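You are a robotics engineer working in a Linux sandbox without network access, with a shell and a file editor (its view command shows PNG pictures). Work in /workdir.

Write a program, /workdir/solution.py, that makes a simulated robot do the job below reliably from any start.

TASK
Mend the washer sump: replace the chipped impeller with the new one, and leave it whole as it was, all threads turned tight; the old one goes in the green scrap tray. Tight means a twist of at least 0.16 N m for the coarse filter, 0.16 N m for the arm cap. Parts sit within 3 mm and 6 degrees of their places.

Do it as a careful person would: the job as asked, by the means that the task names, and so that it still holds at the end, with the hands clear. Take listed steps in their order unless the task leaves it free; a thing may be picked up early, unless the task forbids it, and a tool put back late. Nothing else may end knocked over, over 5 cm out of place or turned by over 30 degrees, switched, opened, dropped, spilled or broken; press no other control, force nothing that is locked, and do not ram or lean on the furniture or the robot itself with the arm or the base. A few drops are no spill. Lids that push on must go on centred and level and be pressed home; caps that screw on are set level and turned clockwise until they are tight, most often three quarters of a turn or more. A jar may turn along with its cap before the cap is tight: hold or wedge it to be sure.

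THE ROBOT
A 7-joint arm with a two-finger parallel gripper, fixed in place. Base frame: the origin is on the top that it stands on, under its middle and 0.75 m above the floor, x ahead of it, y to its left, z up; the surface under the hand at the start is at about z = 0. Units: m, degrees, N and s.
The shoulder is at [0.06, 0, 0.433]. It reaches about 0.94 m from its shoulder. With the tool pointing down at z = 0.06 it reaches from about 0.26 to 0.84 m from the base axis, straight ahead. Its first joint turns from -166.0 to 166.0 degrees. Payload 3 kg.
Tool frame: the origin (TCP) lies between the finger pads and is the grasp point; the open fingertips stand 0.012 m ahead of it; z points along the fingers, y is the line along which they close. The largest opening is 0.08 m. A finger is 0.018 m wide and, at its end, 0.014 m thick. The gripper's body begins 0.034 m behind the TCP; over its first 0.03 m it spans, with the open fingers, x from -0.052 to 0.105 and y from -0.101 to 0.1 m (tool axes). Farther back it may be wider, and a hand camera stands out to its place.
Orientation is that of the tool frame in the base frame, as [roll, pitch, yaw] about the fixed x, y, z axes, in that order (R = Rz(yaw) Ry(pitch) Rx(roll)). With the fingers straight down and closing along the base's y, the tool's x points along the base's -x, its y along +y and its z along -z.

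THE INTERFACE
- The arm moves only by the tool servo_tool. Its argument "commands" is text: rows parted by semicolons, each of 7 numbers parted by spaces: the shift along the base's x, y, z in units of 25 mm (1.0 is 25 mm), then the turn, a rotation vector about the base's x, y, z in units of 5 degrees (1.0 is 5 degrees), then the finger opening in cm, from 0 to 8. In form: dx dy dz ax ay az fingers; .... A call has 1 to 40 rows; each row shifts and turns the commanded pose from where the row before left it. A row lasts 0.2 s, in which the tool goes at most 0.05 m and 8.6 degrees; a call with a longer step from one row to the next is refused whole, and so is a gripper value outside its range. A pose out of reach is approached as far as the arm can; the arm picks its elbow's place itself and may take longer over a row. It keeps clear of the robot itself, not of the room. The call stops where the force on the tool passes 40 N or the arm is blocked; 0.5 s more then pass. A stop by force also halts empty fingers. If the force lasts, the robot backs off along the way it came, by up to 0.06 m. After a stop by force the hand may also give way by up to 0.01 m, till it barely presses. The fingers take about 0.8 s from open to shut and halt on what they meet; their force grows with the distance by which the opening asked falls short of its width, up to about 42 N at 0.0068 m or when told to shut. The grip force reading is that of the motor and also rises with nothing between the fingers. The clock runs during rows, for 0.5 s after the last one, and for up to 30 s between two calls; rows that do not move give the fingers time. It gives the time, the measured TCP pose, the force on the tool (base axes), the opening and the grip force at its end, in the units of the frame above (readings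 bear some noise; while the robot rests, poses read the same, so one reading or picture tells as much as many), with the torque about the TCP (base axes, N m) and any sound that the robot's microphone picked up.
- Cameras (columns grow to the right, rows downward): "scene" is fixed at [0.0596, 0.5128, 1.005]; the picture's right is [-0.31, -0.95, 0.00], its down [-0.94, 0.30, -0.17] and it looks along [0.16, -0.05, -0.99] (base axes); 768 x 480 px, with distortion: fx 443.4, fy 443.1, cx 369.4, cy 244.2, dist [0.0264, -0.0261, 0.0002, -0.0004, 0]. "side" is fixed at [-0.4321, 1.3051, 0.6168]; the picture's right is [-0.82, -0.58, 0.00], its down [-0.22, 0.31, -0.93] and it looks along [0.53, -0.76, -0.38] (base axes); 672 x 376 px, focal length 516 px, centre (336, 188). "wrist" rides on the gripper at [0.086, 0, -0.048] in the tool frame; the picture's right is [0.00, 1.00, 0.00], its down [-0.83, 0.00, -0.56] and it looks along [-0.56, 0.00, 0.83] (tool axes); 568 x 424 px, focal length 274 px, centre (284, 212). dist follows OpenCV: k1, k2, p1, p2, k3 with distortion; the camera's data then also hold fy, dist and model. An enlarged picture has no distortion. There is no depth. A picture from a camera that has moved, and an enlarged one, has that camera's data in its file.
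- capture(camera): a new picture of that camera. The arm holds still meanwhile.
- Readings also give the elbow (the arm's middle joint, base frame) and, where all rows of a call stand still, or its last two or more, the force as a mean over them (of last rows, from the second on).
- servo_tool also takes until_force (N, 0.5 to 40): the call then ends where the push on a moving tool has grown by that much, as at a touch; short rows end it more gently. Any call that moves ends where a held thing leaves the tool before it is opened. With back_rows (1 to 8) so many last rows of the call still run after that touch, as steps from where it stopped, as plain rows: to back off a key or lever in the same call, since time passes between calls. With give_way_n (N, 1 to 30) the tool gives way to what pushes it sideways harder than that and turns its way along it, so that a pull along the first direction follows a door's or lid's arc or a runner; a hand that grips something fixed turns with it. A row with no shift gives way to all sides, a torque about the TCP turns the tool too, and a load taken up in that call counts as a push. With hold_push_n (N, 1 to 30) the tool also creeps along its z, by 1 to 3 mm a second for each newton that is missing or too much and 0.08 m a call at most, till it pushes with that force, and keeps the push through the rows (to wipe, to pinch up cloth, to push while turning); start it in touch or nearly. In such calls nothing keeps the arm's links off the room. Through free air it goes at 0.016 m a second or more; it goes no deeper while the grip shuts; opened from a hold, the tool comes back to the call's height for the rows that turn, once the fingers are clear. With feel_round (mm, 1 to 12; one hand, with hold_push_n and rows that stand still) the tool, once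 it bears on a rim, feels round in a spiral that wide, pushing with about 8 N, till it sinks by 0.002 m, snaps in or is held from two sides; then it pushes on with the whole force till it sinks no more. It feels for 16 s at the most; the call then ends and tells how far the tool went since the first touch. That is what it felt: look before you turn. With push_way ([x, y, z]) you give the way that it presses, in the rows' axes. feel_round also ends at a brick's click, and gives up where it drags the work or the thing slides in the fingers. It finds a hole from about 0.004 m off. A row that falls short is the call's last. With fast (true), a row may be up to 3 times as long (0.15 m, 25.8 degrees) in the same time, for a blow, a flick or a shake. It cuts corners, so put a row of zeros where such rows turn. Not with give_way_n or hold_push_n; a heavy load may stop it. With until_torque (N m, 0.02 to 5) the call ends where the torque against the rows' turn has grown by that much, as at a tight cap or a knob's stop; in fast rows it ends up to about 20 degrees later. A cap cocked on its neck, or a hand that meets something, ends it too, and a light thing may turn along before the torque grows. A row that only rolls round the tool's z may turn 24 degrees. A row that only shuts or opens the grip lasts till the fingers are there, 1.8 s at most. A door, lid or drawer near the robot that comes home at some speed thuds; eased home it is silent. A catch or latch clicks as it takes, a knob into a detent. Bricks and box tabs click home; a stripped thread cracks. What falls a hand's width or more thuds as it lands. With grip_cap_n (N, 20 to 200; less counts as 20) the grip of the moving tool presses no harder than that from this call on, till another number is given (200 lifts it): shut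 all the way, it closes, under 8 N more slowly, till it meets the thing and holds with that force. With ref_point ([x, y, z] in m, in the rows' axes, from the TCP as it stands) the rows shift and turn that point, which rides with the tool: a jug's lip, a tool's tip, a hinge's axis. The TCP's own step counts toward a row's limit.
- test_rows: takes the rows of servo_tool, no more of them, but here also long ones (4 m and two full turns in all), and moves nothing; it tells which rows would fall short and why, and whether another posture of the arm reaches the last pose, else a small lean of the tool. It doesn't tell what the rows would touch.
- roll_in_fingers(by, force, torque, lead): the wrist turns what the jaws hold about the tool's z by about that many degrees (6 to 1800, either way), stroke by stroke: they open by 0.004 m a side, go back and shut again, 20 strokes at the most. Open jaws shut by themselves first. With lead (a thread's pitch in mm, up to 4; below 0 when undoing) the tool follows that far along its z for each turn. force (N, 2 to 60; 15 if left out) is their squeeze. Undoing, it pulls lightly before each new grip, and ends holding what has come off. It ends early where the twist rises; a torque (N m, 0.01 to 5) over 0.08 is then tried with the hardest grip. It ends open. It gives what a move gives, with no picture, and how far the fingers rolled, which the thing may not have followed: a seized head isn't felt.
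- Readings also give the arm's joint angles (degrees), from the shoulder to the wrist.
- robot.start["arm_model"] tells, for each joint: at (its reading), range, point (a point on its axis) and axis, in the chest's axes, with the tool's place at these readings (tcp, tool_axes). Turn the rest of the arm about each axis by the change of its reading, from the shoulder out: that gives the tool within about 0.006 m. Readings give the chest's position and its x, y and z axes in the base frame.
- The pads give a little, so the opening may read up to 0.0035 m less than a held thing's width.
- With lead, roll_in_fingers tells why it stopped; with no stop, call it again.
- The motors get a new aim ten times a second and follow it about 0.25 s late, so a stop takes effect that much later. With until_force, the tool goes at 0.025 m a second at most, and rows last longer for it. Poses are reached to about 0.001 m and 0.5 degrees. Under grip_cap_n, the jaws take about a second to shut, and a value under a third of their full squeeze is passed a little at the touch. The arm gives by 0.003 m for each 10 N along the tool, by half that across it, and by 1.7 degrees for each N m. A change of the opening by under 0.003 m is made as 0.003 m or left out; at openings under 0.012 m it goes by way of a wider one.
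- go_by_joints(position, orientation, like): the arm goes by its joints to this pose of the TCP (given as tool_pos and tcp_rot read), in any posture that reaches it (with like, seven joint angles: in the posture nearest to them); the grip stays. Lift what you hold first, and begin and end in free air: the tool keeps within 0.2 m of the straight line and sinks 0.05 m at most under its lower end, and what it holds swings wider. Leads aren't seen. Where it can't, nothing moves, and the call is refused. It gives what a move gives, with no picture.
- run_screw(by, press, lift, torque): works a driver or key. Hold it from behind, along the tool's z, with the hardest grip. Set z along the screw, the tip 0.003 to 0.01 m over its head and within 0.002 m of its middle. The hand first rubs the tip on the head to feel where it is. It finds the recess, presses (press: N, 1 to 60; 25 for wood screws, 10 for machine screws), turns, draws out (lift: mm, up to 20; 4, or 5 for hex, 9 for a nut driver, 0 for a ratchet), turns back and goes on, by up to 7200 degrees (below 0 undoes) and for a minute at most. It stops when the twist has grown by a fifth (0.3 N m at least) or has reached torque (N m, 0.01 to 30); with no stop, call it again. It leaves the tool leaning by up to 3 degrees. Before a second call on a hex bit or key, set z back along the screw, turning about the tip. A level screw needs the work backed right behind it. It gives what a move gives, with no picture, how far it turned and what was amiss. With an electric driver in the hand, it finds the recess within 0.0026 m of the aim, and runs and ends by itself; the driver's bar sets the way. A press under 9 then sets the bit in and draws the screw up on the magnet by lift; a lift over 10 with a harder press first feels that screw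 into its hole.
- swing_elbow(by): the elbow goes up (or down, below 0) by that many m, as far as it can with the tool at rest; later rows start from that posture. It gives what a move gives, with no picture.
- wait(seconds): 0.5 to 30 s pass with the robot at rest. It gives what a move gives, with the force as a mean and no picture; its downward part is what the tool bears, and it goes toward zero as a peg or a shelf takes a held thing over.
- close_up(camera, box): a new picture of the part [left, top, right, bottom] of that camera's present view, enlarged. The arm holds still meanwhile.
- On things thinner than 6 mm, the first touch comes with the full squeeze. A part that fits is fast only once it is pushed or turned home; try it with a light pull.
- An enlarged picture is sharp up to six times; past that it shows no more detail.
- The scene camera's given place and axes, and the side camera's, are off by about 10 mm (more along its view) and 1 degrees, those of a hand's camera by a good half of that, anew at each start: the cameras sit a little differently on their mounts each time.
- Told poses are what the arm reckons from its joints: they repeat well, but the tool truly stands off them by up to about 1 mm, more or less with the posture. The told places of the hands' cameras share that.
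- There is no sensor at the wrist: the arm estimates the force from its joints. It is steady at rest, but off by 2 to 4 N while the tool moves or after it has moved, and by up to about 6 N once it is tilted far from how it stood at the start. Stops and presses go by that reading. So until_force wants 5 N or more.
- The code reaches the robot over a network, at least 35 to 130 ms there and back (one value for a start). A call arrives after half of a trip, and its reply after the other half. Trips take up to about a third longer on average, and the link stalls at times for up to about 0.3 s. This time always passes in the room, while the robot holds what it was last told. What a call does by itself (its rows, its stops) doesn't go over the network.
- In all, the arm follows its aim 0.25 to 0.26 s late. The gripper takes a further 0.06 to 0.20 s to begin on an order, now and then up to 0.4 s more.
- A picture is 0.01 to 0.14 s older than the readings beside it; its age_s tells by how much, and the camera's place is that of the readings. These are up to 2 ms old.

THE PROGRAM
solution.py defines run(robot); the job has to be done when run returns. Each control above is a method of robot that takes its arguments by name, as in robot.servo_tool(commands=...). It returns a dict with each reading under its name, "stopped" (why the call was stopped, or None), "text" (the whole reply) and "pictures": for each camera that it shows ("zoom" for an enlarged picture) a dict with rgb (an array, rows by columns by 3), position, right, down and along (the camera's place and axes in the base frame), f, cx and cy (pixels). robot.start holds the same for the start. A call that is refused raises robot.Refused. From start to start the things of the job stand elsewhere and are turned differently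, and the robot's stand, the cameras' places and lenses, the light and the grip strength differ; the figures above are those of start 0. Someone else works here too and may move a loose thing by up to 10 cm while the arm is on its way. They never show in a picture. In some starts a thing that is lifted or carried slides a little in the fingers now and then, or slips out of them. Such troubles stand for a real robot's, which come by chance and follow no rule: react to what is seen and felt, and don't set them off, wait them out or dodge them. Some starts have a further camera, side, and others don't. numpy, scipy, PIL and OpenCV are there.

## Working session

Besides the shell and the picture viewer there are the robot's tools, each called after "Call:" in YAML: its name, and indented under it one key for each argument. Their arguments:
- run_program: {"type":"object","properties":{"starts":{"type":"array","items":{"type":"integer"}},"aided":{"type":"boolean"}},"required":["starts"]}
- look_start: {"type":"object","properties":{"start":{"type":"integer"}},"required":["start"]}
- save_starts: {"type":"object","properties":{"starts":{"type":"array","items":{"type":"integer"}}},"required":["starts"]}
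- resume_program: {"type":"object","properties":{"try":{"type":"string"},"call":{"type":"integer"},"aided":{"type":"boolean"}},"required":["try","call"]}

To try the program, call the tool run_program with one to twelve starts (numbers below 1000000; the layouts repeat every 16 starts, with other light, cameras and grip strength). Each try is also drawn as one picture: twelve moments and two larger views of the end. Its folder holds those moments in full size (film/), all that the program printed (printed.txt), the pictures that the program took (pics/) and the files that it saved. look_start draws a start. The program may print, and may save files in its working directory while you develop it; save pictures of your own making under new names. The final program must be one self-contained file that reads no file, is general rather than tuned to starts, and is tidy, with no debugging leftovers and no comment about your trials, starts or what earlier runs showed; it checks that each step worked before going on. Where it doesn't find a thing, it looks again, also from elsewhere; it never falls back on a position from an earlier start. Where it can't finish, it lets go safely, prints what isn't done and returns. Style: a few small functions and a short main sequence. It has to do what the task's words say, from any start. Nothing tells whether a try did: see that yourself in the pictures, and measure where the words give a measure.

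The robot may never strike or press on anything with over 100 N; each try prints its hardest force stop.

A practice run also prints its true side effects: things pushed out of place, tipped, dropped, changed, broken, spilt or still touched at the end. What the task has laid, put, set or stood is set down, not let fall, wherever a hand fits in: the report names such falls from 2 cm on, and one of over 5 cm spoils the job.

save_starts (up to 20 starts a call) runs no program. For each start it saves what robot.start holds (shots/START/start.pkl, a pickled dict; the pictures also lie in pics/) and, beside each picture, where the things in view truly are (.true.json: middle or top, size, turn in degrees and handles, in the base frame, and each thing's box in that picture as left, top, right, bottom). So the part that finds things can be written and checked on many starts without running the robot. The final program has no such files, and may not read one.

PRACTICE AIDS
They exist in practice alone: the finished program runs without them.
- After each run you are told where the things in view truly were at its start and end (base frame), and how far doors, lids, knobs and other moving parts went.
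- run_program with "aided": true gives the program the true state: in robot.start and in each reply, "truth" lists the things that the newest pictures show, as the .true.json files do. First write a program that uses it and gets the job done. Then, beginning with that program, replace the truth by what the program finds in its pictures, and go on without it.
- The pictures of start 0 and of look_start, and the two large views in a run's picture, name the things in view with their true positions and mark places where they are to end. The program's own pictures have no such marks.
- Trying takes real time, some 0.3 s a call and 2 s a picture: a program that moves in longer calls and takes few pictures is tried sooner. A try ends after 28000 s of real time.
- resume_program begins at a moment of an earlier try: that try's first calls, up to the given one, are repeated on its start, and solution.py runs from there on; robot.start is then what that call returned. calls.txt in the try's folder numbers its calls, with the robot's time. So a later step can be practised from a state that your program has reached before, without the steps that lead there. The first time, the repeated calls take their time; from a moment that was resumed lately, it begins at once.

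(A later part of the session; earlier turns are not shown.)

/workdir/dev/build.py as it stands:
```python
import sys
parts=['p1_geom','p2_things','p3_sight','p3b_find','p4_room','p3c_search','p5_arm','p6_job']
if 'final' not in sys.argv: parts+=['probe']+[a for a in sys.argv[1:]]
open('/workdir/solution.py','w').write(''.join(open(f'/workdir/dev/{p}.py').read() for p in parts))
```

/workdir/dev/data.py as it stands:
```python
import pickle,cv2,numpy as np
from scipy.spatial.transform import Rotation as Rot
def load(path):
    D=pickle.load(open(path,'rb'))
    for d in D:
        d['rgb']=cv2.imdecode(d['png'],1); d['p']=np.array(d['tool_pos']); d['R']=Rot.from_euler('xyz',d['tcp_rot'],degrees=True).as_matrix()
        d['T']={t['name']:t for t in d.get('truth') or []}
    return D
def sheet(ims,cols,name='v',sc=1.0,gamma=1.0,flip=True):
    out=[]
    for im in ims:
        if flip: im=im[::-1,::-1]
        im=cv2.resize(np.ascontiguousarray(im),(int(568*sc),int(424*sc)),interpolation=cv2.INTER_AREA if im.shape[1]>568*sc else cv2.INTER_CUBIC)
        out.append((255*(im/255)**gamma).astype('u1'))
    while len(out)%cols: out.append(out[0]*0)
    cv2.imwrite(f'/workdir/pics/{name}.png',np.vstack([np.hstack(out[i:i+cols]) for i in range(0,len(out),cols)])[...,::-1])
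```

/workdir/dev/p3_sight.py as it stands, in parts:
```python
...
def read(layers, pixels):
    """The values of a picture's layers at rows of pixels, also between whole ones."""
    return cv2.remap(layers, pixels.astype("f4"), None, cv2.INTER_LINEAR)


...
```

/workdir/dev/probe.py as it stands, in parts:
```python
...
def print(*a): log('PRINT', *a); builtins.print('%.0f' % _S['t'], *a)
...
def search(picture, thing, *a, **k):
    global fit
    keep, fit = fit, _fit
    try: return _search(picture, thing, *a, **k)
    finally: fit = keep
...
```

View /workdir/runs/042_start304/film.png

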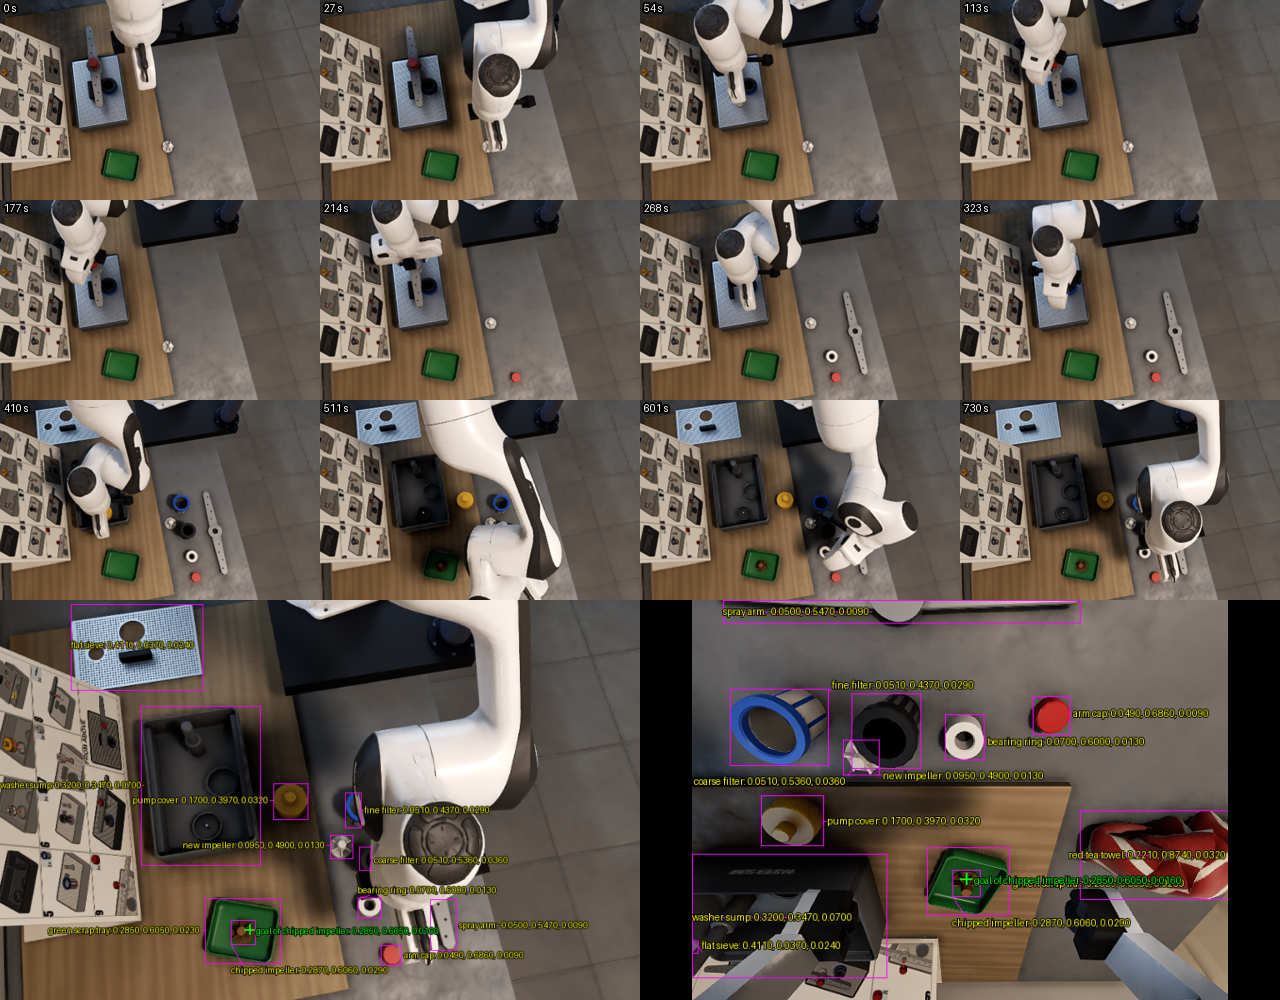

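```bash
cd /workdir; ls runs/042_start304 runs/042_start304/pics | head -120; wc -l runs/042_start304/calls.txt; sed -n 195,360p runs/042_start304/calls.txt | cut -c1-150
```

```text
runs/042_start304:
calls.txt
film
film.png
pics
printed.txt
solution.py

runs/042_start304/pics:
000_scene.json
000_scene.png
000_side.json
000_side.png
000_wrist.json
000_wrist.png
003_wrist.json
003_wrist.png
006_zoom.json
006_zoom.png
010_wrist.json
010_wrist.png
013_wrist.json
013_wrist.png
017_wrist.json
017_wrist.png
020_wrist.json
020_wrist.png
024_wrist.json
024_wrist.png
028_wrist.json
028_wrist.png
032_wrist.json
032_wrist.png
036_wrist.json
036_wrist.png
040_wrist.json
040_wrist.png
075_wrist.json
075_wrist.png
082_wrist.json
082_wrist.png
093_wrist.json
093_wrist.png
099_wrist.json
099_wrist.png
110_wrist.json
110_wrist.png
116_wrist.json
116_wrist.png
137_wrist.json
137_wrist.png
143_wrist.json
143_wrist.png
153_wrist.json
153_wrist.png
160_wrist.json
160_wrist.png
169_wrist.json
169_wrist.png
178_wrist.json
178_wrist.png
188_wrist.json
188_wrist.png
194_wrist.json
194_wrist.png
197_wrist.json
197_wrist.png
207_wrist.json
207_wrist.png
213_wrist.json
213_wrist.png
217_wrist.json
217_wrist.png
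220_wrist.json
220_wrist.png
223_wrist.json
223_wrist.png
226_wrist.json
226_wrist.png
236_wrist.json
236_wrist.png
239_wrist.json
239_wrist.png
249_wrist.json
249_wrist.png
252_wrist.json
252_wrist.png
261_wrist.json
261_wrist.png
265_wrist.json
265_wrist.png
268_wrist.json
268_wrist.png
271_wrist.json
271_wrist.png
274_wrist.json
274_wrist.png
277_wrist.json
277_wrist.png
280_wrist.json
280_wrist.png
283_wrist.json
283_wrist.png
287_wrist.json
287_wrist.png
290_wrist.json
290_wrist.png
293_wrist.json
293_wrist.png
296_wrist.json
296_wrist.png
299_wrist.json
299_wrist.png
302_wrist.json
302_wrist.png
312_wrist.json
312_wrist.png
315_wrist.json
315_wrist.png
319_wrist.json
354 runs/042_start304/calls.txt
195 475.8 s capture
196 476.4 s test_rows
197 478.7 s servo_tool
198 483.5 s servo_tool
199 485.4 s servo_tool
200 486.6 s servo_tool
201 489.2 s servo_tool
202 489.4 s test_rows
203 492.8 s servo_tool
204 492.9 s capture
205 493.6 s test_rows
206 497.2 s servo_tool
207 497.3 s capture
208 498.0 s test_rows
209 500.4 s servo_tool
210 504.9 s servo_tool
211 506.5 s servo_tool
212 508.5 s servo_tool
213 510.9 s servo_tool
214 511.1 s test_rows
215 514.5 s servo_tool
216 514.6 s capture
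217 515.3 s test_rows
218 518.9 s servo_tool
219 519.0 s capture
220 519.8 s test_rows
221 521.8 s servo_tool
222 526.0 s servo_tool
223 527.6 s servo_tool
224 529.2 s servo_tool
225 531.9 s servo_tool
226 532.0 s test_rows
227 535.4 s servo_tool
228 535.6 s capture
229 536.2 s test_rows
230 539.0 s servo_tool
231 539.1 s capture
232 539.5 s test_rows
233 542.1 s servo_tool
234 542.2 s capture
235 542.5 s test_rows
236 546.1 s servo_tool
237 546.2 s capture
238 546.6 s test_rows
239 550.3 s servo_tool
240 550.4 s capture
241 556.1 s test_rows
242 558.1 s servo_tool
243 558.2 s capture
244 558.5 s test_rows
245 560.5 s servo_tool
246 560.7 s capture
247 561.0 s test_rows
248 562.8 s servo_tool
249 562.9 s capture
250 563.2 s test_rows
251 568.4 s servo_tool
252 568.5 s capture
253 569.0 s test_rows
254 573.7 s servo_tool
255 573.8 s capture
256 574.1 s test_rows
257 576.8 s servo_tool
258 576.9 s capture
259 577.2 s test_rows
260 579.9 s servo_tool
261 580.0 s capture
262 591.0 s test_rows
263 593.0 s servo_tool
264 593.1 s capture
265 593.5 s test_rows
266 595.3 s servo_tool
267 595.4 s capture
268 596.1 s test_rows
269 600.7 s servo_tool
270 605.8 s servo_tool
271 607.4 s servo_tool
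272 609.0 s servo_tool
273 611.4 s servo_tool
274 611.6 s test_rows
275 616.2 s servo_tool
276 616.3 s capture
277 617.0 s test_rows
278 620.4 s servo_tool
279 620.5 s capture
280 622.8 s servo_tool
281 623.0 s test_rows
282 626.2 s servo_tool
283 626.5 s capture
284 627.1 s test_rows
285 630.6 s servo_tool
286 630.7 s capture
287 631.4 s test_rows
288 636.2 s servo_tool
289 641.0 s servo_tool
290 642.7 s servo_tool
291 644.4 s servo_tool
292 646.8 s servo_tool
293 647.0 s test_rows
294 651.8 s servo_tool
295 651.9 s capture
296 652.6 s test_rows
297 655.4 s servo_tool
298 655.5 s capture
299 655.8 s test_rows
300 658.4 s servo_tool
301 658.5 s capture
302 658.9 s test_rows
303 662.3 s servo_tool
304 662.4 s capture
305 662.8 s test_rows
306 666.2 s servo_tool
307 666.4 s capture
308 671.9 s test_rows
309 673.7 s servo_tool
310 673.8 s capture
311 674.1 s test_rows
312 675.9 s servo_tool
313 676.0 s capture
314 676.3 s test_rows
315 678.2 s servo_tool
316 678.3 s capture
317 678.6 s test_rows
318 683.8 s servo_tool
319 683.9 s capture
320 684.3 s test_rows
321 689.0 s servo_tool
322 689.1 s capture
323 689.4 s test_rows
324 692.0 s servo_tool
325 692.1 s capture
326 692.5 s test_rows
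327 695.1 s servo_tool
328 695.2 s capture
329 695.5 s test_rows
330 696.8 s servo_tool
331 696.9 s capture
332 699.0 s servo_tool
333 699.2 s test_rows
334 702.6 s servo_tool
335 702.7 s capture
336 703.4 s test_rows
337 706.8 s servo_tool
338 706.9 s capture
339 709.0 s servo_tool
340 709.2 s test_rows
341 712.6 s servo_tool
342 712.7 s capture
343 713.4 s test_rows
344 716.8 s servo_tool
345 716.9 s capture
346 719.1 s servo_tool
347 719.3 s test_rows
348 722.7 s servo_tool
349 722.8 s capture
350 723.5 s test_rows
351 726.9 s servo_tool
352 727.0 s capture
353 729.2 s servo_tool
354 730.0 s servo_tool
```

```bash
cd /workdir/dev; cat lib.py probe.py lg.sh drop2.py ed.py
```

```text
import os
for _f in ('p1_geom','p2_things','p3_sight','p3b_find','p4_room','p3c_search','p5_arm','p6_job'):
    if os.path.exists(f'/workdir/dev/{_f}.py'): exec(compile(open(f'/workdir/dev/{_f}.py').read(),f'/workdir/dev/{_f}.py','exec'))
from data import load,sheet
import time
np.set_printoptions(suppress=True,linewidth=200)
NOM=pose([0.086,0,-0.048],Rotation.from_matrix(np.c_[[0,1,0],[-0.8273,0,-0.5616],[-0.5616,0,0.8273]]).as_matrix())
def attach(D,x):
    for d in D:
        p=Picture.of(d); d['tool']=p.camera@inverse(NOM); p.camera=d['tool']@pose(NOM[:3,3]+x[:3],NOM[:3,:3]@Rotation.from_rotvec(x[3:6]).as_matrix()); d['pic']=p
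def draw(pic,thing,others=(),sc=2,gamma=.7,im=None,col=(0,255,0)):
    if im is None: im=cv2.resize((255*(pic.rgb/255)**gamma).astype('u1'),None,fx=sc,fy=sc,interpolation=cv2.INTER_CUBIC)
    for x,y in pic.project(seen_edges(pic,thing,list(others))[0]): cv2.circle(im,(int(((x+.5)*sc-.5)*8),int(((y+.5)*sc-.5)*8)),11,col,-1,cv2.LINE_AA,3)
    return im
def truthpose(t): return shift(*t['centre'])@turn('z',t['yaw'])@shift(z=-t['size'][2]/2)
def six(T): return np.round(np.r_[T[:3,3]/MM,Rotation.from_matrix(T[:3,:3]).as_rotvec(degrees=True)],1)
import pickle,glob
class _R: pass
def stream(run):
    f=open(glob.glob(f'/workdir/runs/{run}*/data.pkl')[0],'rb'); D=[]
    while True:
        try: D.append(pickle.load(f))
        except EOFError: return D
def replay(d):
    """bench and picture as they were at a logged picture"""
    r=_R(); r.start=pickle.load(open('/workdir/shots/3/start.pkl','rb')); b=Bench(r)
    d['rgb']=cv2.imdecode(d['png'],1); p=Picture.of(d)
    if d['cam']=='wrist': p.camera=p.camera@d['corr']
    b.site=b.board.frame=b.leaflet.frame=d['site']; b.arm.tool=d['tool']; b.arm.width=d['width']; b.K={t.name:t for t in (b.sump,b.tray,*b.parts)}
    for n,(f,l) in d['frames'].items(): b.K[n].frame,b.K[n].loose=f,l
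    b.seated=[b.K[n] for n in d['seated']]; b.T={t['name']:t for t in d['truth'] or []}
    if d['load']: b.arm.load=b.K[d['load']]; b.arm.in_hand=inverse(d['tool'])@b.arm.load.frame
    return b,p
def crop(im,pic,thing,half=90,sc=2):
    x,y=pic.project(thing.middle()[:3,3][None])[0]*sc
    return cv2.getRectSubPix(im,(int(half*2*sc*568/424),half*2*sc),(float(x),float(y)))


# ================================================================ development probe
import pickle, time, traceback, builtins
_LOG = open('log.txt', 'w'); _DATA = open('data.pkl', 'wb'); _S = {'t': 0, 'n': 0, 'bench': None, 'depth': 0, 'truth': {}, 'pic': -1, 'held': set()}
def log(*a): builtins.print('%6.1f c%-3d' % (_S['t'], _S['n']), '  ' * _S['depth'], *a, file=_LOG, flush=True)
def print(*a): log('PRINT', *a); builtins.print('%.0f' % _S['t'], *a)
def _six(T):
    if T is None or not np.ndim(T): return str(T)
    b = _S['bench']; T = inverse(b.site) @ T if b and b.site is not None else T
    return '(%.1f %.1f %.1f y%.1f t%.1f)' % (*T[:3, 3] / MM, heading(T[:, 1]) - 90, tilt(T))
def _fmt(x):
    if isinstance(x, Fit): return 'q%.2f n%d ' % (x.quality, 0 if x.pixels is None else len(x.pixels)) + _six(x.thing.frame)
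    if isinstance(x, SieveView): return 'n%d ' % len(x.pixels) + _six(x.frame)
    if isinstance(x, Thing): return x.name + _six(x.frame)
    if isinstance(x, np.ndarray) and x.shape == (4, 4): return _six(x)
    if isinstance(x, (float, np.floating)): return '%.2f' % x
    if isinstance(x, (tuple, list)): return '[' + ' '.join(map(_fmt, x[:6])) + ']'
    if isinstance(x, (Bench, Arm, Relief, Picture)): return ''
    return str(x)[:60].replace('\n', '')
def _trace(owner, name, before=True, args=True):
    f = owner[name] if isinstance(owner, dict) else getattr(owner, name)
    def g(*a, **k):
        what = name + ' ' + (' '.join(filter(None, map(_fmt, a))) if args is True else ' '.join(_fmt(a[i]) for i in args)); t = time.process_time()
        if before: log('>', what); _S['depth'] += 1
        try: r = f(*a, **k)
        finally: _S['depth'] -= before
        t = time.process_time() - t
        log('<' if before else '=', name if before else what, '->', _fmt(r), '[%.1fs]' % t if t > 1 else '', _S['bench'].arm.stop[:50] if name in ('lower', 'screw', 'press') else '', 'z %.1f' % (_S['bench'].arm.tool[2, 3] / MM) if name in ('press', 'pull') else '')
        return r
    owner.__setitem__(name, g) if isinstance(owner, dict) else setattr(owner, name, g)
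for _n in ('take_off', 'scrap', 'put_on', 'insert', 'tighten', 'park', 'let_go', 'is_seated', 'take'): _trace(globals(), _n)
for _n in ('choose_hold', 'set_down'): _trace(globals(), _n, False)
_search0 = search
for _n in ('fit', 'search'): _trace(globals(), _n, False, (1,))
_trace(globals(), 'sieve_view', False, ()); _trace(globals(), 'calibrate', False, ())
_trace(Bench, 'locate'); _trace(Arm, 'lower', False); _trace(Arm, 'screw', False); _trace(Arm, 'pull', False); _trace(Arm, 'press', False); _trace(Arm, 'jump', False)
_search = search
def search(picture, thing, *a, **k):
    global fit
    keep, fit = fit, _fit
    try: return _search(picture, thing, *a, **k)
    finally: fit = keep
_fit = [c.cell_contents for c in fit.__closure__ if callable(c.cell_contents)][0]
_lal = Bench.look_at_load
def _look_at_load(self):
    before = self.arm.in_hand; r = _lal(self); d = self.arm.in_hand @ inverse(before)
    log('in hand', r, np.round((self.arm.in_hand - before)[:3, 3] / MM, 1), np.round(Rotation.from_matrix(d[:3, :3]).as_rotvec(degrees=True), 1)); return r
Bench.look_at_load = _look_at_load
_init = Bench.__init__
def _binit(self, robot): _S['bench'] = self; _init(self, robot)
Bench.__init__ = _binit
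class _Robot:
    def __init__(self, robot): self.r, self.start, self.Refused = robot, robot.start, robot.Refused
    def __getattr__(self, name):
        def call(**k):
            k = _hook(self, name, k)
            r = getattr(self.r, name)(**k); _S['n'] += 1; _S['t'] = r.get('t', _S['t']); b = _S['bench']
            if b.arm.load: _S['held'].add(b.arm.load.name)
            if name == 'test_rows' and 'would fall short' in r: log('SHORT', r['would fall short'])
            sound = [l for l in r['text'].splitlines() if 'sound' in l and 'none' not in l]
            if sound: log('SOUND', sound)
            if name == 'roll_in_fingers': log('ROLL', r['fingers rolled'], r['joint angles'], r['tool_pos'], r['tcp_rot'], r['ft_torque'][2])
            if r['stopped'] and not ('until_force' in k and 'changed by as much' in r['stopped']) or name == 'go_by_joints': log('STOP', name, r['stopped'], r.get('joint angles'))
            if name == 'capture':
                _S['pic'] += 1; pic = r['pictures'][k['camera']]; e = {a: v for a, v in pic.items() if a != 'rgb'}
                e.update(png=cv2.imencode('.png', pic['rgb'])[1], cam=k['camera'], tool=b.arm.tool, width=b.arm.width, corr=b.arm.correction, site=b.site, truth=r.get('truth'), seated=[p.name for p in b.seated],
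                         frames={t.name: (t.frame, t.loose) for t in (b.sump, b.tray, *b.parts)}, load=b.arm.load and b.arm.load.name, t=_S['t'])
                pickle.dump(e, _DATA); _DATA.flush(); log('PIC', _S['pic'], k['camera'], _six(b.arm.tool), b.arm.joints)
                for t in [t for t in r.get('truth') or [] if 'yaw' in t and 'leaflet' not in t['name'] and 'board' not in t['name'] and 'green' not in t['name']]:
                    c = np.array(t.get('centre', t.get('top'))); old = _S['truth'].get(t['name']); _S['truth'][t['name']] = c, t['yaw'], _S['t']
                    if old is not None and np.linalg.norm(old[0] - c) > .008 and t['name'] not in _S['held'] and b.site is not None:
                        log('MOVED', t['name'], np.round(carried(inverse(b.site), old[0])[0] / MM), np.round(carried(inverse(b.site), c)[0] / MM), 'yaw %.0f' % wrap(old[1] - t['yaw']), 'last seen', old[2])
                    if not (b.arm.load and b.arm.load.name == t['name']): _S['held'].discard(t['name'])
                    if b.site is not None and (old is None or np.abs(old[0] - c).max() > .0015 or abs(wrap(old[1] - t['yaw'])) > 1.5):
                        log('   truth', t['name'], np.round(carried(inverse(b.site), c)[0] / MM, 1), 'yaw %.0f' % wrap(t['yaw'] - heading(b.site[:, 0])), 'tilt', t.get('tilt'))
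            return r
        return call
def _hook(robot, name, k): return k
_run = run
def run(robot):
    try: _run(_Robot(robot))
    except Exception: log(traceback.format_exc()); raise
    finally: log('cpu', time.process_time())
#!/bin/bash
# short digest of logs: lg.sh RUN
for f in /workdir/runs/$1*/log.txt; do echo "== $f"; awk '
/PRINT|DROPPED|SHORT|MOVED|Traceback|Error|SOUND|search|calibrate|cpu/ {print substr($0,1,150); next}
/STOP/ && !/go_by_joints None|come off its|rose to the torque|torque grew/ {print substr($0,1,170); next}
/in hand None/ {print; next}
/in hand True/ {s=$0; sub(/.*True \[/,"",s); split(s,a,/[] ]+/); m=0; k=0; for(i=1;k<3&&i<=5;i++){ if(a[i]!=""){k++; m+=a[i]*a[i]} } if (m>3.2) print substr($0,1,120); next}
/> insert/ {nm=$0; sub(/.*> insert /,"",nm); sub(/\(.*/,"",nm); ins=1; r=""; next}
ins && /= lower/ {s=$0; sub(/.*-> /,"",s); split(s,a," "); if (s ~ /stopped/) r=r " " a[1]; next}
/< insert/ {ins=0; out=out " | " substr(nm,1,6) r}
/= screw/ {s=$0; sub(/.*-> /,"",s); split(s,a," "); sc=sc " " a[1]}
END {print "INS" out; print "SCREW" sc}' $f | sed 's/   */  /g'; done


_RNG = {}
def _hook(robot, name, k):
    b = _S['bench']
    if not _RNG:
        _RNG.update(r=np.random.default_rng(int(robot.start['pictures']['wrist']['rgb'].sum()) + DROP_SEED), seen=set())
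    if name != 'servo_tool' or not b.arm.load or len(k) > 1: return k
    part = b.arm.load; key = part.name, b.parts[-2].frame is not None and apart(b.parts[-2].frame, b.tray.frame) < .05
    if key in _RNG['seen']: return k
    _RNG['seen'].add(key)
    if _RNG['r'].random() > DROP_P.get(part.name, DROP_P['']): return k
    rows = np.array([r.split() for r in k['commands'].split(';')], float); want = _RNG['r'].uniform(5, 45) / 25; out = []
    for r in rows:
        d = np.linalg.norm(r[:3]); s = min(1, want / max(d, 1e-6)); out.append(' '.join('%.3f' % x for x in r[:6] * s) + ' 0'); want -= d
        if want <= 0: break
    w = min(b.arm.width / 10 + .8, 8)
    res = robot.r.servo_tool(commands=';'.join(out + ['0 0 0 0 0 0 %.2f' % w] * 3)); _S['n'] += 1
    log('DROPPED', part.name, 'tool', np.round(carried(inverse(b.site), np.array(res['tool_pos']))[0] / MM))
    return dict(commands='0 0 1.2 0 0 0 %.2f;0 0 0.4 0 0 0 %.2f;0 0 0 0 0 0 0;0 0 0 0 0 0 0' % (w, w))
DROP_SEED, DROP_P = 1, {'': .25, 'arm cap': .4, 'chipped impeller': .6, 'pump cover': .5, 'flat sieve': .4}
def sub(f,a,b):
    s=open(f).read(); assert s.count(a)==1,(f,s.count(a),a); open(f,'w').write(s.replace(a,b))
def between(f,a,b,new):
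    s=open(f).read(); i=s.index(a); j=s.index(b,i); open(f,'w').write(s[:i]+new+s[j:])
```

```bash
cd /workdir/dev; ls ../runs/042_start304/pics/*.png | xargs -n1 basename | tr '\n' ' '; cat data.py; python3 - <<'E'
import cv2,glob,numpy as np
fs=sorted(glob.glob('/workdir/runs/042_start304/pics/*_wrist.png'))
fs=[f for f in fs if int(f.split('/')[-1][:3])>=220][:12]
ims=[]
for f in fs:
    im=cv2.imread(f); im=cv2.resize(im,None,fx=.75,fy=.75,interpolation=cv2.INTER_AREA); cv2.putText(im,f.split('/')[-1][:3],(5,20),0,.7,(0,255,255),2); ims.append(im)
cv2.imwrite('/workdir/pics/v.png',np.vstack([np.hstack(ims[i:i+4]) for i in range(0,12,4)]))
E
```

```text
000_scene.png 000_side.png 000_wrist.png 003_wrist.png 006_zoom.png 010_wrist.png 013_wrist.png 017_wrist.png 020_wrist.png 024_wrist.png 028_wrist.png 032_wrist.png 036_wrist.png 040_wrist.png 075_wrist.png 082_wrist.png 093_wrist.png 099_wrist.png 110_wrist.png 116_wrist.png 137_wrist.png 143_wrist.png 153_wrist.png 160_wrist.png 169_wrist.png 178_wrist.png 188_wrist.png 194_wrist.png 197_wrist.png 207_wrist.png 213_wrist.png 217_wrist.png 220_wrist.png 223_wrist.png 226_wrist.png 236_wrist.png 239_wrist.png 249_wrist.png 252_wrist.png 261_wrist.png 265_wrist.png 268_wrist.png 271_wrist.png 274_wrist.png 277_wrist.png 280_wrist.png 283_wrist.png 287_wrist.png 290_wrist.png 293_wrist.png 296_wrist.png 299_wrist.png 302_wrist.png 312_wrist.png 315_wrist.png 319_wrist.png 322_wrist.png 332_wrist.png 335_wrist.png 338_wrist.png 341_wrist.png 344_wrist.png 348_wrist.png 351_wrist.png 354_wrist.png 357_wrist.png 360_wrist.png 363_wrist.png 366_wrist.png 369_wrist.png 373_wrist.png 376_wrist.png 381_wrist.png 384_wrist.png 388_wrist.png 391_wrist.png import pickle,cv2,numpy as np
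from scipy.spatial.transform import Rotation as Rot
def load(path):
    D=pickle.load(open(path,'rb'))
    for d in D:
        d['rgb']=cv2.imdecode(d['png'],1); d['p']=np.array(d['tool_pos']); d['R']=Rot.from_euler('xyz',d['tcp_rot'],degrees=True).as_matrix()
        d['T']={t['name']:t for t in d.get('truth') or []}
    return D
def sheet(ims,cols,name='v',sc=1.0,gamma=1.0,flip=True):
    out=[]
    for im in ims:
        if flip: im=im[::-1,::-1]
        im=cv2.resize(np.ascontiguousarray(im),(int(568*sc),int(424*sc)),interpolation=cv2.INTER_AREA if im.shape[1]>568*sc else cv2.INTER_CUBIC)
        out.append((255*(im/255)**gamma).astype('u1'))
    while len(out)%cols: out.append(out[0]*0)
    cv2.imwrite(f'/workdir/pics/{name}.png',np.vstack([np.hstack(out[i:i+cols]) for i in range(0,len(out),cols)])[...,::-1])
```

View /workdir/pics/v.png

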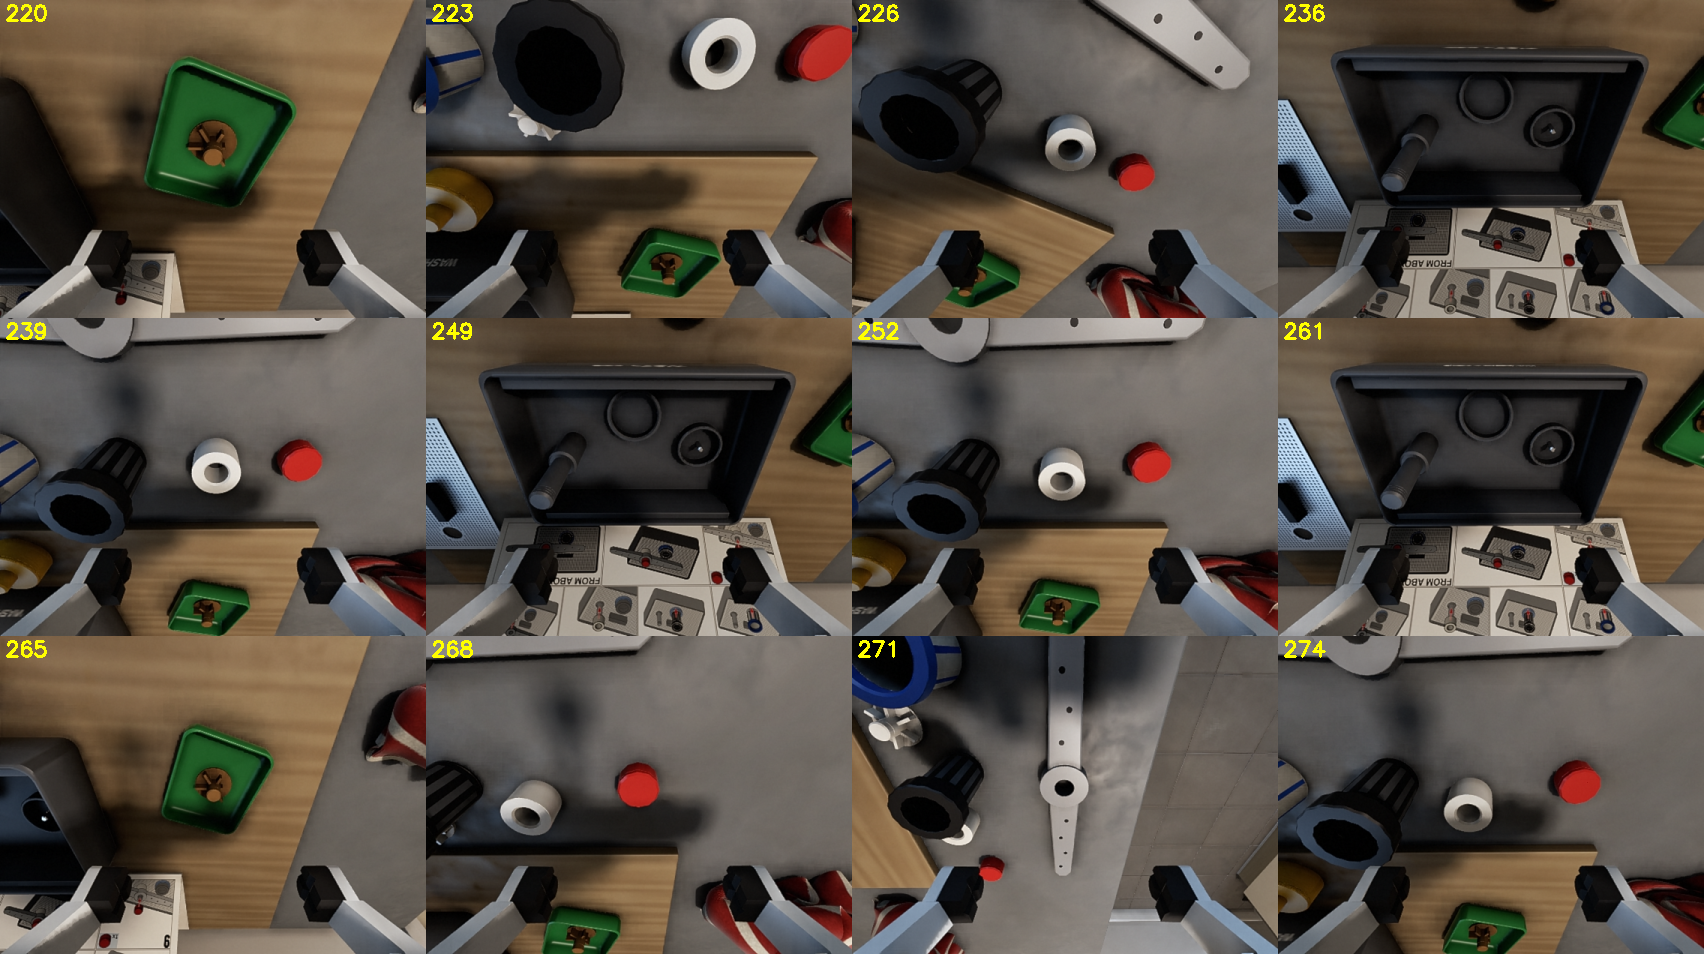

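```bash
cd /workdir/dev && python3 build.py; grep -h MOVED ../runs/03[68]*/log.txt ../runs/041*/log.txt | cut -c1-140 | head -40
```

```text
 680.9 c334  MOVED arm cap [-340. -270.    8.] [-299. -336.    8.] yaw -1 last seen 664.1
 727.8 c357      MOVED coarse filter [-189. -269.   35.] [ -92. -249.   35.] yaw 0 last seen 724.0
 340.6 c122      MOVED coarse filter [-127. -154.   47.] [-171. -111.   47.] yaw 0 last seen 329.6
 504.3 c218  MOVED new impeller [-196. -132.   24.] [-140. -135.   24.] yaw -1 last seen 489.7
 181.6 c56   MOVED new impeller [-172.  -94.   23.] [-290.  -91.   23.] yaw -60 last seen 50.7
 181.6 c56   MOVED flat sieve [ 0. -0. 78.] [-164.  -24.   78.] yaw 20 last seen 50.7
 181.6 c56   MOVED fine filter [  4. -36.  51.] [-173.  -59.   51.] yaw 20 last seen 50.7
 181.6 c56   MOVED bearing ring [76. -0. 83.] [-92. -50.  83.] yaw 46 last seen 50.7
 181.6 c56   MOVED spray arm [ 76.  -0. 105.] [-92. -51. 105.] yaw 117 last seen 50.7
 181.6 c56   MOVED coarse filter [  4. -36.  58.] [-173.  -60.   58.] yaw 20 last seen 50.7
 181.6 c56   MOVED scrap tray [-250.   25.   14.] [-324.   59.   14.] yaw 20 last seen 50.7
 181.6 c56   MOVED washer sump [ 0. -0. 68.] [-164.  -25.   68.] yaw 20 last seen 50.7
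 705.8 c323      MOVED pump cover [ -70. -149.   31.] [-144. -144.   31.] yaw 3 last seen 676.4
 714.4 c326      MOVED pump cover [-144. -144.   31.] [-168. -142.   31.] yaw -3 last seen 705.8
 875.2 c405  MOVED bearing ring [-271. -268.   11.] [-223. -307.   11.] yaw -4 last seen 857.7
```

Call:
run_program:
  starts: [304,305,308]
  aided: true

```text
start 304: the program ran to its end; ended at 919 s after 416 calls; force stops 0; side effects: none; picture: runs/043_start304/film.png
truly, at the start (base frame, m): new impeller middle [0.118, 0.57, 0.02], turned -70.0 degrees; flat sieve middle [0.32, 0.347, 0.08], turned -90.0 degrees; fine filter middle [0.284, 0.343, 0.053], turned -90.0 degrees; bearing ring middle [0.32, 0.271, 0.085], turned -90.0 degrees; spray arm middle [0.32, 0.271, 0.107], turned -90.0 degrees; coarse filter middle [0.284, 0.343, 0.06], turned -90.0 degrees; arm cap middle [0.32, 0.271, 0.125], turned -90.0 degrees; scrap tray top [0.285, 0.605, 0.016], turned 160.0 degrees; washer sump middle [0.32, 0.347, 0.07], turned -90.0 degrees
truly, at the end (base frame, m): new impeller middle [0.319, 0.417, 0.033], turned -89.0 degrees; flat sieve middle [0.319, 0.345, 0.08], turned -89.0 degrees; fine filter middle [0.283, 0.341, 0.053], turned -90.0 degrees; bearing ring middle [0.32, 0.269, 0.085], turned -119.0 degrees; spray arm middle [0.32, 0.269, 0.107], turned -89.0 degrees; coarse filter middle [0.283, 0.341, 0.06], turned -164.0 degrees; arm cap middle [0.319, 0.27, 0.125], turned -123.0 degrees; chipped impeller middle [0.285, 0.605, 0.029], turned -90.0 degrees; scrap tray top [0.285, 0.605, 0.016], turned 160.0 degrees; green scrap tray middle [0.285, 0.605, 0.023], turned 160.0 degrees; washer sump middle [0.319, 0.346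, 0.07], turned -90.0 degrees; red tea towel middle [0.221, 0.874, 0.032], its own corners [[0.174, 1.004, 0.001], [0.203, 0.845, 0.001], [0.269, 0.821, 0.007], [0.238, 0.94, 0.065]], 14% lying open; dishwasher sump board middle [0.39, 0.347, 0.006], turned -90.0 degrees; leaflet middle [0.547, 0.347, 0.145], turned -90.0 degrees
919 The sump is mended.

start 305: the program ran to its end; ended at 877 s after 398 calls; force stops 0; side effects: none; picture: runs/043_start305/film.png
truly, at the start (base frame, m): new impeller middle [0.226, 0.419, 0.025], turned 60.0 degrees; flat sieve middle [0.32, 0.247, 0.08], turned -90.0 degrees; fine filter middle [0.284, 0.243, 0.053], turned -90.0 degrees; bearing ring middle [0.32, 0.171, 0.085], turned -90.0 degrees; spray arm middle [0.32, 0.171, 0.107], turned -90.0 degrees; coarse filter middle [0.284, 0.243, 0.06], turned -90.0 degrees; arm cap middle [0.32, 0.171, 0.125], turned -90.0 degrees; scrap tray top [0.345, 0.497, 0.016], turned -90.0 degrees; green scrap tray middle [0.345, 0.497, 0.023], turned -90.0 degrees; washer sump middle [0.32, 0.247, 0.07], turned -90.0 degrees
truly, at the end (base frame, m): new impeller middle [0.32, 0.317, 0.033], turned 90.0 degrees; flat sieve middle [0.32, 0.246, 0.08], turned -90.0 degrees; fine filter middle [0.284, 0.241, 0.053], turned -90.0 degrees; bearing ring middle [0.32, 0.17, 0.085], turned -121.0 degrees; spray arm middle [0.321, 0.169, 0.107], turned -90.0 degrees; coarse filter middle [0.284, 0.241, 0.06], turned -152.0 degrees; arm cap middle [0.32, 0.169, 0.125], turned -105.0 degrees; chipped impeller middle [0.346, 0.497, 0.029], turned -90.0 degrees; scrap tray top [0.345, 0.497, 0.016], turned -90.0 degrees; green scrap tray middle [0.345, 0.497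, 0.023], turned -90.0 degrees; washer sump middle [0.32, 0.245, 0.07], turned -90.0 degrees; dishwasher sump board middle [0.39, 0.247, 0.006], turned -90.0 degrees; leaflet middle [0.547, 0.247, 0.145], turned -90.0 degrees; red tea towel middle [0.221, 0.774, 0.032], its own corners [[0.174, 0.904, 0.001], [0.203, 0.745, 0.001], [0.269, 0.721, 0.007], [0.238, 0.84, 0.065]], 14% lying open
877 The sump is mended.

start 308: the program ran to its end; ended at 958 s after 430 calls; force stops 0; side effects: none; picture: runs/043_start308/film.png
truly, at the start (base frame, m): new impeller middle [0.465, 0.201, 0.025], turned 105.0 degrees; flat sieve middle [0.472, 0.019, 0.08], turned -135.0 degrees; fine filter middle [0.443, 0.042, 0.053], turned -135.0 degrees; bearing ring middle [0.418, -0.035, 0.085], turned -135.0 degrees; spray arm middle [0.418, -0.035, 0.107], turned -135.0 degrees; coarse filter middle [0.443, 0.042, 0.06], turned -135.0 degrees; arm cap middle [0.418, -0.035, 0.125], turned -135.0 degrees; scrap tray top [0.666, 0.178, 0.016], turned -135.0 degrees; washer sump middle [0.472, 0.019, 0.07], turned -135.0 degrees; leaflet middle [0.632, -0.141, 0.145], turned -135.0 degrees; green scrap tray middle [0.666, 0.178, 0.023], turned -135.0 degrees; dishwasher sump board middle [0.521, -0.031, 0.006], turned -135.0 degrees
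truly, at the end (base frame, m): new impeller middle [0.521, 0.068, 0.033], turned 105.0 degrees; flat sieve middle [0.471, 0.017, 0.08], turned -135.0 degrees; fine filter middle [0.443, 0.04, 0.053], turned -135.0 degrees; bearing ring middle [0.417, -0.036, 0.085], turned -135.0 degrees; spray arm middle [0.417, -0.036, 0.107], turned -135.0 degrees; coarse filter middle [0.442, 0.04, 0.06], turned 125.0 degrees; arm cap middle [0.416, -0.036, 0.125], turned -160.0 degrees; chipped impeller middle [0.667, 0.177, 0.029], turned -136.0 degrees; scrap tray top [0.666, 0.178, 0.016], turned -135.0 degrees; green scrap tray middle [0.666, 0.178, 0.023], turned -135.0 degrees; washer sump middle [0.47, 0.018, 0.07], turned -135.0 degrees; dishwasher sump board middle [0.521, -0.031, 0.006], turned -135.0 degrees; leaflet middle [0.632, -0.141, 0.145], turned -135.0 degrees; red tea towel middle [0.774, 0.461, 0.032], its own corners [[0.833, 0.586, 0.001], [0.742, 0.453, 0.001], [0.771, 0.39, 0.007], [0.833, 0.496, 0.065]], 14% lying open
374 Trying again: the flat sieve slipped out of the fingers
782 Trying again: the fingers did not close on the arm cap
958 The sump is mended.
```

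```bash
cd /workdir/dev && ./lg.sh 043; grep -n -A28 "> put_on arm cap" ../runs/043_start308/log.txt | cut -c1-170 | head -90; cat ../runs/042_start304/pics/226_wrist.json
```

```text
== /workdir/runs/043_start304/log.txt
  16.1 c18  = calibrate  -> [(346.0 -318.7 0.4 y-269.8 t0.4) (-1.2 0.9 69.9 y0.2 t0.1) 0.19]  
  19.4 c21  = search scrap trayNone -> (-254.7 -40.8 16.0 y-109.3 t1.4) [6.3s]  
  31.3 c27  = search new impellerNone -> (-222.8 -197.1 10.1 y-96.7 t27.7) [12.2s]  
 919.3 c416  PRINT The sump is mended.
 919.3 c416  cpu 43.14640798
INS | new im -0.33 | pump c 0.79 | flat s -0.17 | fine f 6.45 -0.15 | coarse 0.56 | bearin -0.36 | spray  0.01 | arm ca -0.03
SCREW -1200.00 -450.00 342.00 1062.00
== /workdir/runs/043_start305/log.txt
  16.1 c19  = calibrate  -> [(232.7 -316.7 5.1 y89.7 t0.9) (-4.3 7.5 69.1 y-0.8 t0.2) 0.19]  
  19.2 c22  = search scrap trayNone -> (-248.2 19.4 15.5 y-177.7 t2.4) [6.3s]  
  31.4 c28  = search new impellerNone -> (-172.3 -94.0 12.4 y89.6 t3.4) [12.1s]  
 191.9 c61  in hand True [ 0.1 -0.8 -1.9] [-0. -0. -0.]
 340.9 c130  in hand True [ 0.8 -0.3 -1.8] [-0. -0. -0.]
 876.6 c398  PRINT The sump is mended.
 876.6 c398  cpu 41.523654715
INS | new im 0.27 | pump c 1.12 | flat s 0.27 | fine f 0.93 | coarse 0.95 | bearin 0.17 | spray  -0.39 | arm ca 0.48
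SCREW -1200.00 -450.00 342.00 1062.00
== /workdir/runs/043_start308/log.txt
  16.8 c18  = calibrate  -> [(335.2 -317.2 10.9 y-225.1 t0.2) (-6.9 5.0 68.6 y-0.1 t0.1) 0.11]  
  20.0 c21  = search scrap trayNone -> (-250.4 26.6 8.8 y-179.2 t0.5) [5.4s]  
  31.9 c27  = search new impellerNone -> (-124.1 -132.9 12.6 y-0.6 t0.3) [12.0s]  
 373.6 c144  STOP servo_tool stopped in row 40: the held thing left the tool; the commanded pose is now the measured one [-46.8, 25.3, 9.0, 160.0, 18.4, -13.6, -192.4
 373.6 c144  PRINT Trying again: the flat sieve slipped out of the fingers
 782.2 c374  PRINT Trying again: the fingers did not close on the arm cap
 789.1 c378  MOVED arm cap [-341. -270.  8.] [-401. -239.  8.] yaw 6 last seen 771.6
 793.7 c381  = search arm cap(-340.7 -270.4 0.2 y-0.2 t0.0) -> (-400.6 -241.1 0.4 y-225.7 t0.7) [5.9s]  
 957.8 c430  PRINT The sump is mended.
 957.8 c430  cpu 49.804545021
INS | new im 0.10 | pump c 0.53 | flat s 0.50 | fine f 0.61 | coarse 1.05 | bearin -0.29 | spray  -0.15 | arm ca -0.37
SCREW -1200.00 -450.00 386.00 1072.00
429: 766.8 c366  > put_on arm cap(-341.2 -270.6 0.4 y-0.2 t0.0)
430- 766.8 c366    > locate arm cap(-341.2 -270.6 0.4 y-0.2 t0.0)
431- 771.6 c369      PIC 54 wrist (-341.5 -270.4 99.3 y89.8 t179.7) [28.5, 48.4, 16.4, 101.0, -22.6, 34.1, 103.7]
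432- 771.6 c369      = fit arm cap(-341.2 -270.6 0.4 y-0.2 t0.0) -> q0.41 n81 (-340.7 -270.4 0.2 y-0.2 t0.0)   
433- 771.6 c369    < locate -> True   
434- 771.6 c369    > take arm cap(-340.7 -270.4 0.2 y-0.2 t0.0)
435- 771.6 c369      = choose_hold arm cap(-340.7 -270.4 0.2 y-0.2 t0.0) -> [(346.3 -320.4 13.4 y-135.1 t180.0) 32]   
436- 779.3 c372      = lower (-340.7 -270.4 14.2 y89.8 t180.0) 12 -> 0.65   
437- 782.2 c374  PRINT Trying again: the fingers did not close on the arm cap
438- 782.2 c374  > let_go 
439- 785.1 c375  < let_go -> None   
440- 789.1 c378  PIC 55 wrist (-0.0 -19.6 199.8 y89.8 t179.6) [-12.4, 4.4, 16.3, 156.5, -4.8, 19.2, 53.4]
441- 789.1 c378  MOVED arm cap [-341. -270.    8.] [-401. -239.    8.] yaw 6 last seen 771.6
442- 789.1 c378     truth arm cap [-401.  -239.4    8.4] yaw -26 tilt 0
443- 789.1 c378  = sieve_view  -> n811 (0.9 0.7 68.1 y-0.1 t0.1)   
444: 789.1 c378  > put_on arm cap(-340.7 -270.4 0.2 y-0.2 t0.0)
445- 789.1 c378    > locate arm cap(-340.7 -270.4 0.2 y-0.2 t0.0)
446- 793.7 c381      PIC 56 wrist (-340.3 -270.4 99.7 y-270.0 t179.9) [30.5, 47.7, 14.2, 101.7, -19.6, 32.9, 101.7]
447- 793.7 c381      = fit arm cap(-340.7 -270.4 0.2 y-0.2 t0.0) -> q0.02 n83 (-344.4 -270.6 -1.1 y-0.2 t0.0)   
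448- 793.7 c381      = search arm cap(-340.7 -270.4 0.2 y-0.2 t0.0) -> (-400.6 -241.1 0.4 y-225.7 t0.7) [5.9s]  
449- 802.0 c384      PIC 57 wrist (-399.7 -240.9 99.5 y-240.1 t179.5) [25.9, 57.5, 19.6, 83.8, -23.9, 43.2, 69.8]
450- 802.0 c384      = fit arm cap(-400.6 -241.1 0.4 y-225.7 t0.0) -> q0.39 n81 (-400.6 -240.8 0.7 y-225.7 t0.0)   
451- 802.0 c384    < locate -> True [6.3s]  
452- 802.0 c384    > take arm cap(-400.6 -240.8 0.7 y-225.7 t0.0)
453- 802.0 c384      = choose_hold arm cap(-400.6 -240.8 0.7 y-225.7 t0.0) -> [(346.3 -320.4 13.4 y89.9 t180.0) 32]   
454- 810.6 c387      = lower (-400.6 -240.8 14.7 y89.3 t180.0) 12 -> -0.41   
455- 813.5 c389      = pull 10 -> [10.40 1.50]   z 25.2
456- 813.5 c389    < take -> None   
457- 813.5 c389    > insert arm cap(-400.2 -241.4 10.6 y-225.7 t0.2)
458- 819.8 c393      PIC 58 wrist (77.0 0.8 154.8 y-270.0 t179.7) [-25.5, 10.3, 15.2, 161.7, -17.3, 8.4, 51.5]
459- 819.8 c393         truth arm cap [ 77.3   1.7 149.4] yaw -26 tilt 0
460- 819.8 c393      = fit arm cap(76.9 0.8 140.8 y-225.0 t0.3) -> q0.22 n85 (76.9 1.3 141.0 y-225.0 t0.3)   
461- 819.8 c393      in hand True [-0.5 -0.  -0.3] [-0. -0. -0.]
462- 822.6 c395      = lower (76.9 0.2 139.7 y89.9 t180.0) 12 -> 0.73   
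463- 824.2 c396      = lower (76.9 0.2 137.7 y89.9 t180.0) 12 -> -0.37  stopped in row 5: the force on the tool changed by 
464- 825.5 c397    < insert -> None   
465- 825.5 c397    > tighten arm cap(76.7 0.5 123.6 y-225.1 t0.1)
466- 840.7 c401      ROLL 150.0 [-7.1, 13.6, 0.8, 161.5, -3.4, 5.1, 47.9] [0.4157, -0.0341, 0.1382] [-179.9, 0.0, 129.2] 0.04
467- 854.3 c403      ROLL 150.0 [-2.9, 14.0, -1.6, 161.2, 5.1, 4.7, 40.9] [0.4169, -0.0363, 0.1372] [179.9, 0.0, 129.5] -0.04
468- 867.6 c405      ROLL 150.0 [1.2, 14.2, -4.1, 161.1, 10.1, 5.1, 37.7] [0.4158, -0.0349, 0.1359] [-179.7, -0.1, 129.4] 0.0
469- 881.3 c407      ROLL 150.0 [1.2, 14.5, -3.9, 160.9, 12.0, 4.7, 36.1] [0.4167, -0.0361, 0.1352] [180.0, 0.0, 129.3] 0.03
470- 894.4 c409      ROLL 150.0 [2.0, 14.8, -4.3, 160.9, 12.9, 4.6, 35.4] [0.4163, -0.0354, 0.1339] [-179.9, 0.0, 129.6] 0.03
471- 907.7 c411      ROLL 150.0 [0.9, 15.1, -3.2, 160.7, 14.4, 4.2, 34.5] [0.4164, -0.036, 0.1326] [179.8, -0.1, 129.0] -0.12
472- 921.2 c413      ROLL 150.0 [2.2, 15.4, -4.1, 160.8, 15.0, 3.9, 34.1] [0.4161, -0.0357, 0.1314] [-180.0, 0.2, 129.2] -0.06
{"position": [-0.022, 0.5731, 0.1591], "right": [-0.4968, 0.8678, -0.0025], "down": [0.7165, 0.4117, 0.5632], "along": [0.4897, 0.2781, -0.8263], "f": 273.9, "cx": 284.0, "cy": 212.0, "age_s": 0.11}
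```

```bash
cd /workdir/dev && python3 - <<'E'
import re,glob,collections,numpy as np
Q=collections.defaultdict(list)
for f in sorted(glob.glob('../runs/036*/log.txt')+glob.glob('../runs/04[13]*/log.txt')+glob.glob('../runs/038*/log.txt')):
    L=open(f).read().splitlines(); last=None
    for l in L:
        m=re.search(r'= fit ([a-z ]+)\(.*-> q([\d.]+) n(\d+) \((\S+) (\S+) (\S+) y\S+ t([\d.]+)',l)
        if m: last=m
        if '< locate -> True' in l and last:
            u,v=float(last[4]),float(last[5]); insump=abs(u)<125 and abs(v)<85
            Q[last[1],insump,float(last[7])>6].append(float(last[2]))
for k in sorted(Q): print(k,len(Q[k]),np.round(np.percentile(Q[k],[0,10,50,100]),2))
E
```

```text
('arm cap', False, False) 46 [0.35 0.38 0.4  0.43]
('arm cap', True, False) 5 [0.38 0.38 0.38 0.4 ]
('arm cap', True, True) 2 [0.37 0.38 0.4  0.43]
('bearing ring', False, False) 42 [0.47 0.49 0.53 0.56]
('bearing ring', True, False) 9 [0.48 0.48 0.53 0.58]
('chipped impeller', False, False) 61 [0.22 0.32 0.34 0.38]
('chipped impeller', True, False) 19 [0.19 0.24 0.27 0.32]
('chipped impeller', True, True) 2 [0.2  0.2  0.2  0.21]
('coarse filter', False, False) 40 [0.4  0.42 0.44 0.48]
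('coarse filter', True, False) 1 [0.49 0.49 0.49 0.49]
('fine filter', False, False) 44 [0.4  0.41 0.43 0.47]
('fine filter', False, True) 6 [0.26 0.28 0.32 0.33]
('fine filter', True, False) 6 [0.45 0.45 0.47 0.49]
('fine filter', True, True) 2 [0.46 0.46 0.46 0.46]
('new impeller', False, False) 64 [0.4  0.43 0.46 0.52]
('new impeller', False, True) 11 [0.45 0.46 0.51 0.59]
('pump cover', False, False) 41 [0.43 0.45 0.47 0.53]
('pump cover', False, True) 4 [0.23 0.24 0.36 0.47]
('pump cover', True, False) 36 [0.46 0.46 0.5  0.53]
('scrap tray', False, False) 140 [0.29 0.33 0.35 0.4 ]
('spray arm', False, False) 42 [0.42 0.54 0.57 0.59]
('spray arm', True, False) 4 [0.47 0.47 0.48 0.55]
('sump', True, False) 17 [0.18 0.19 0.21 0.33]
```

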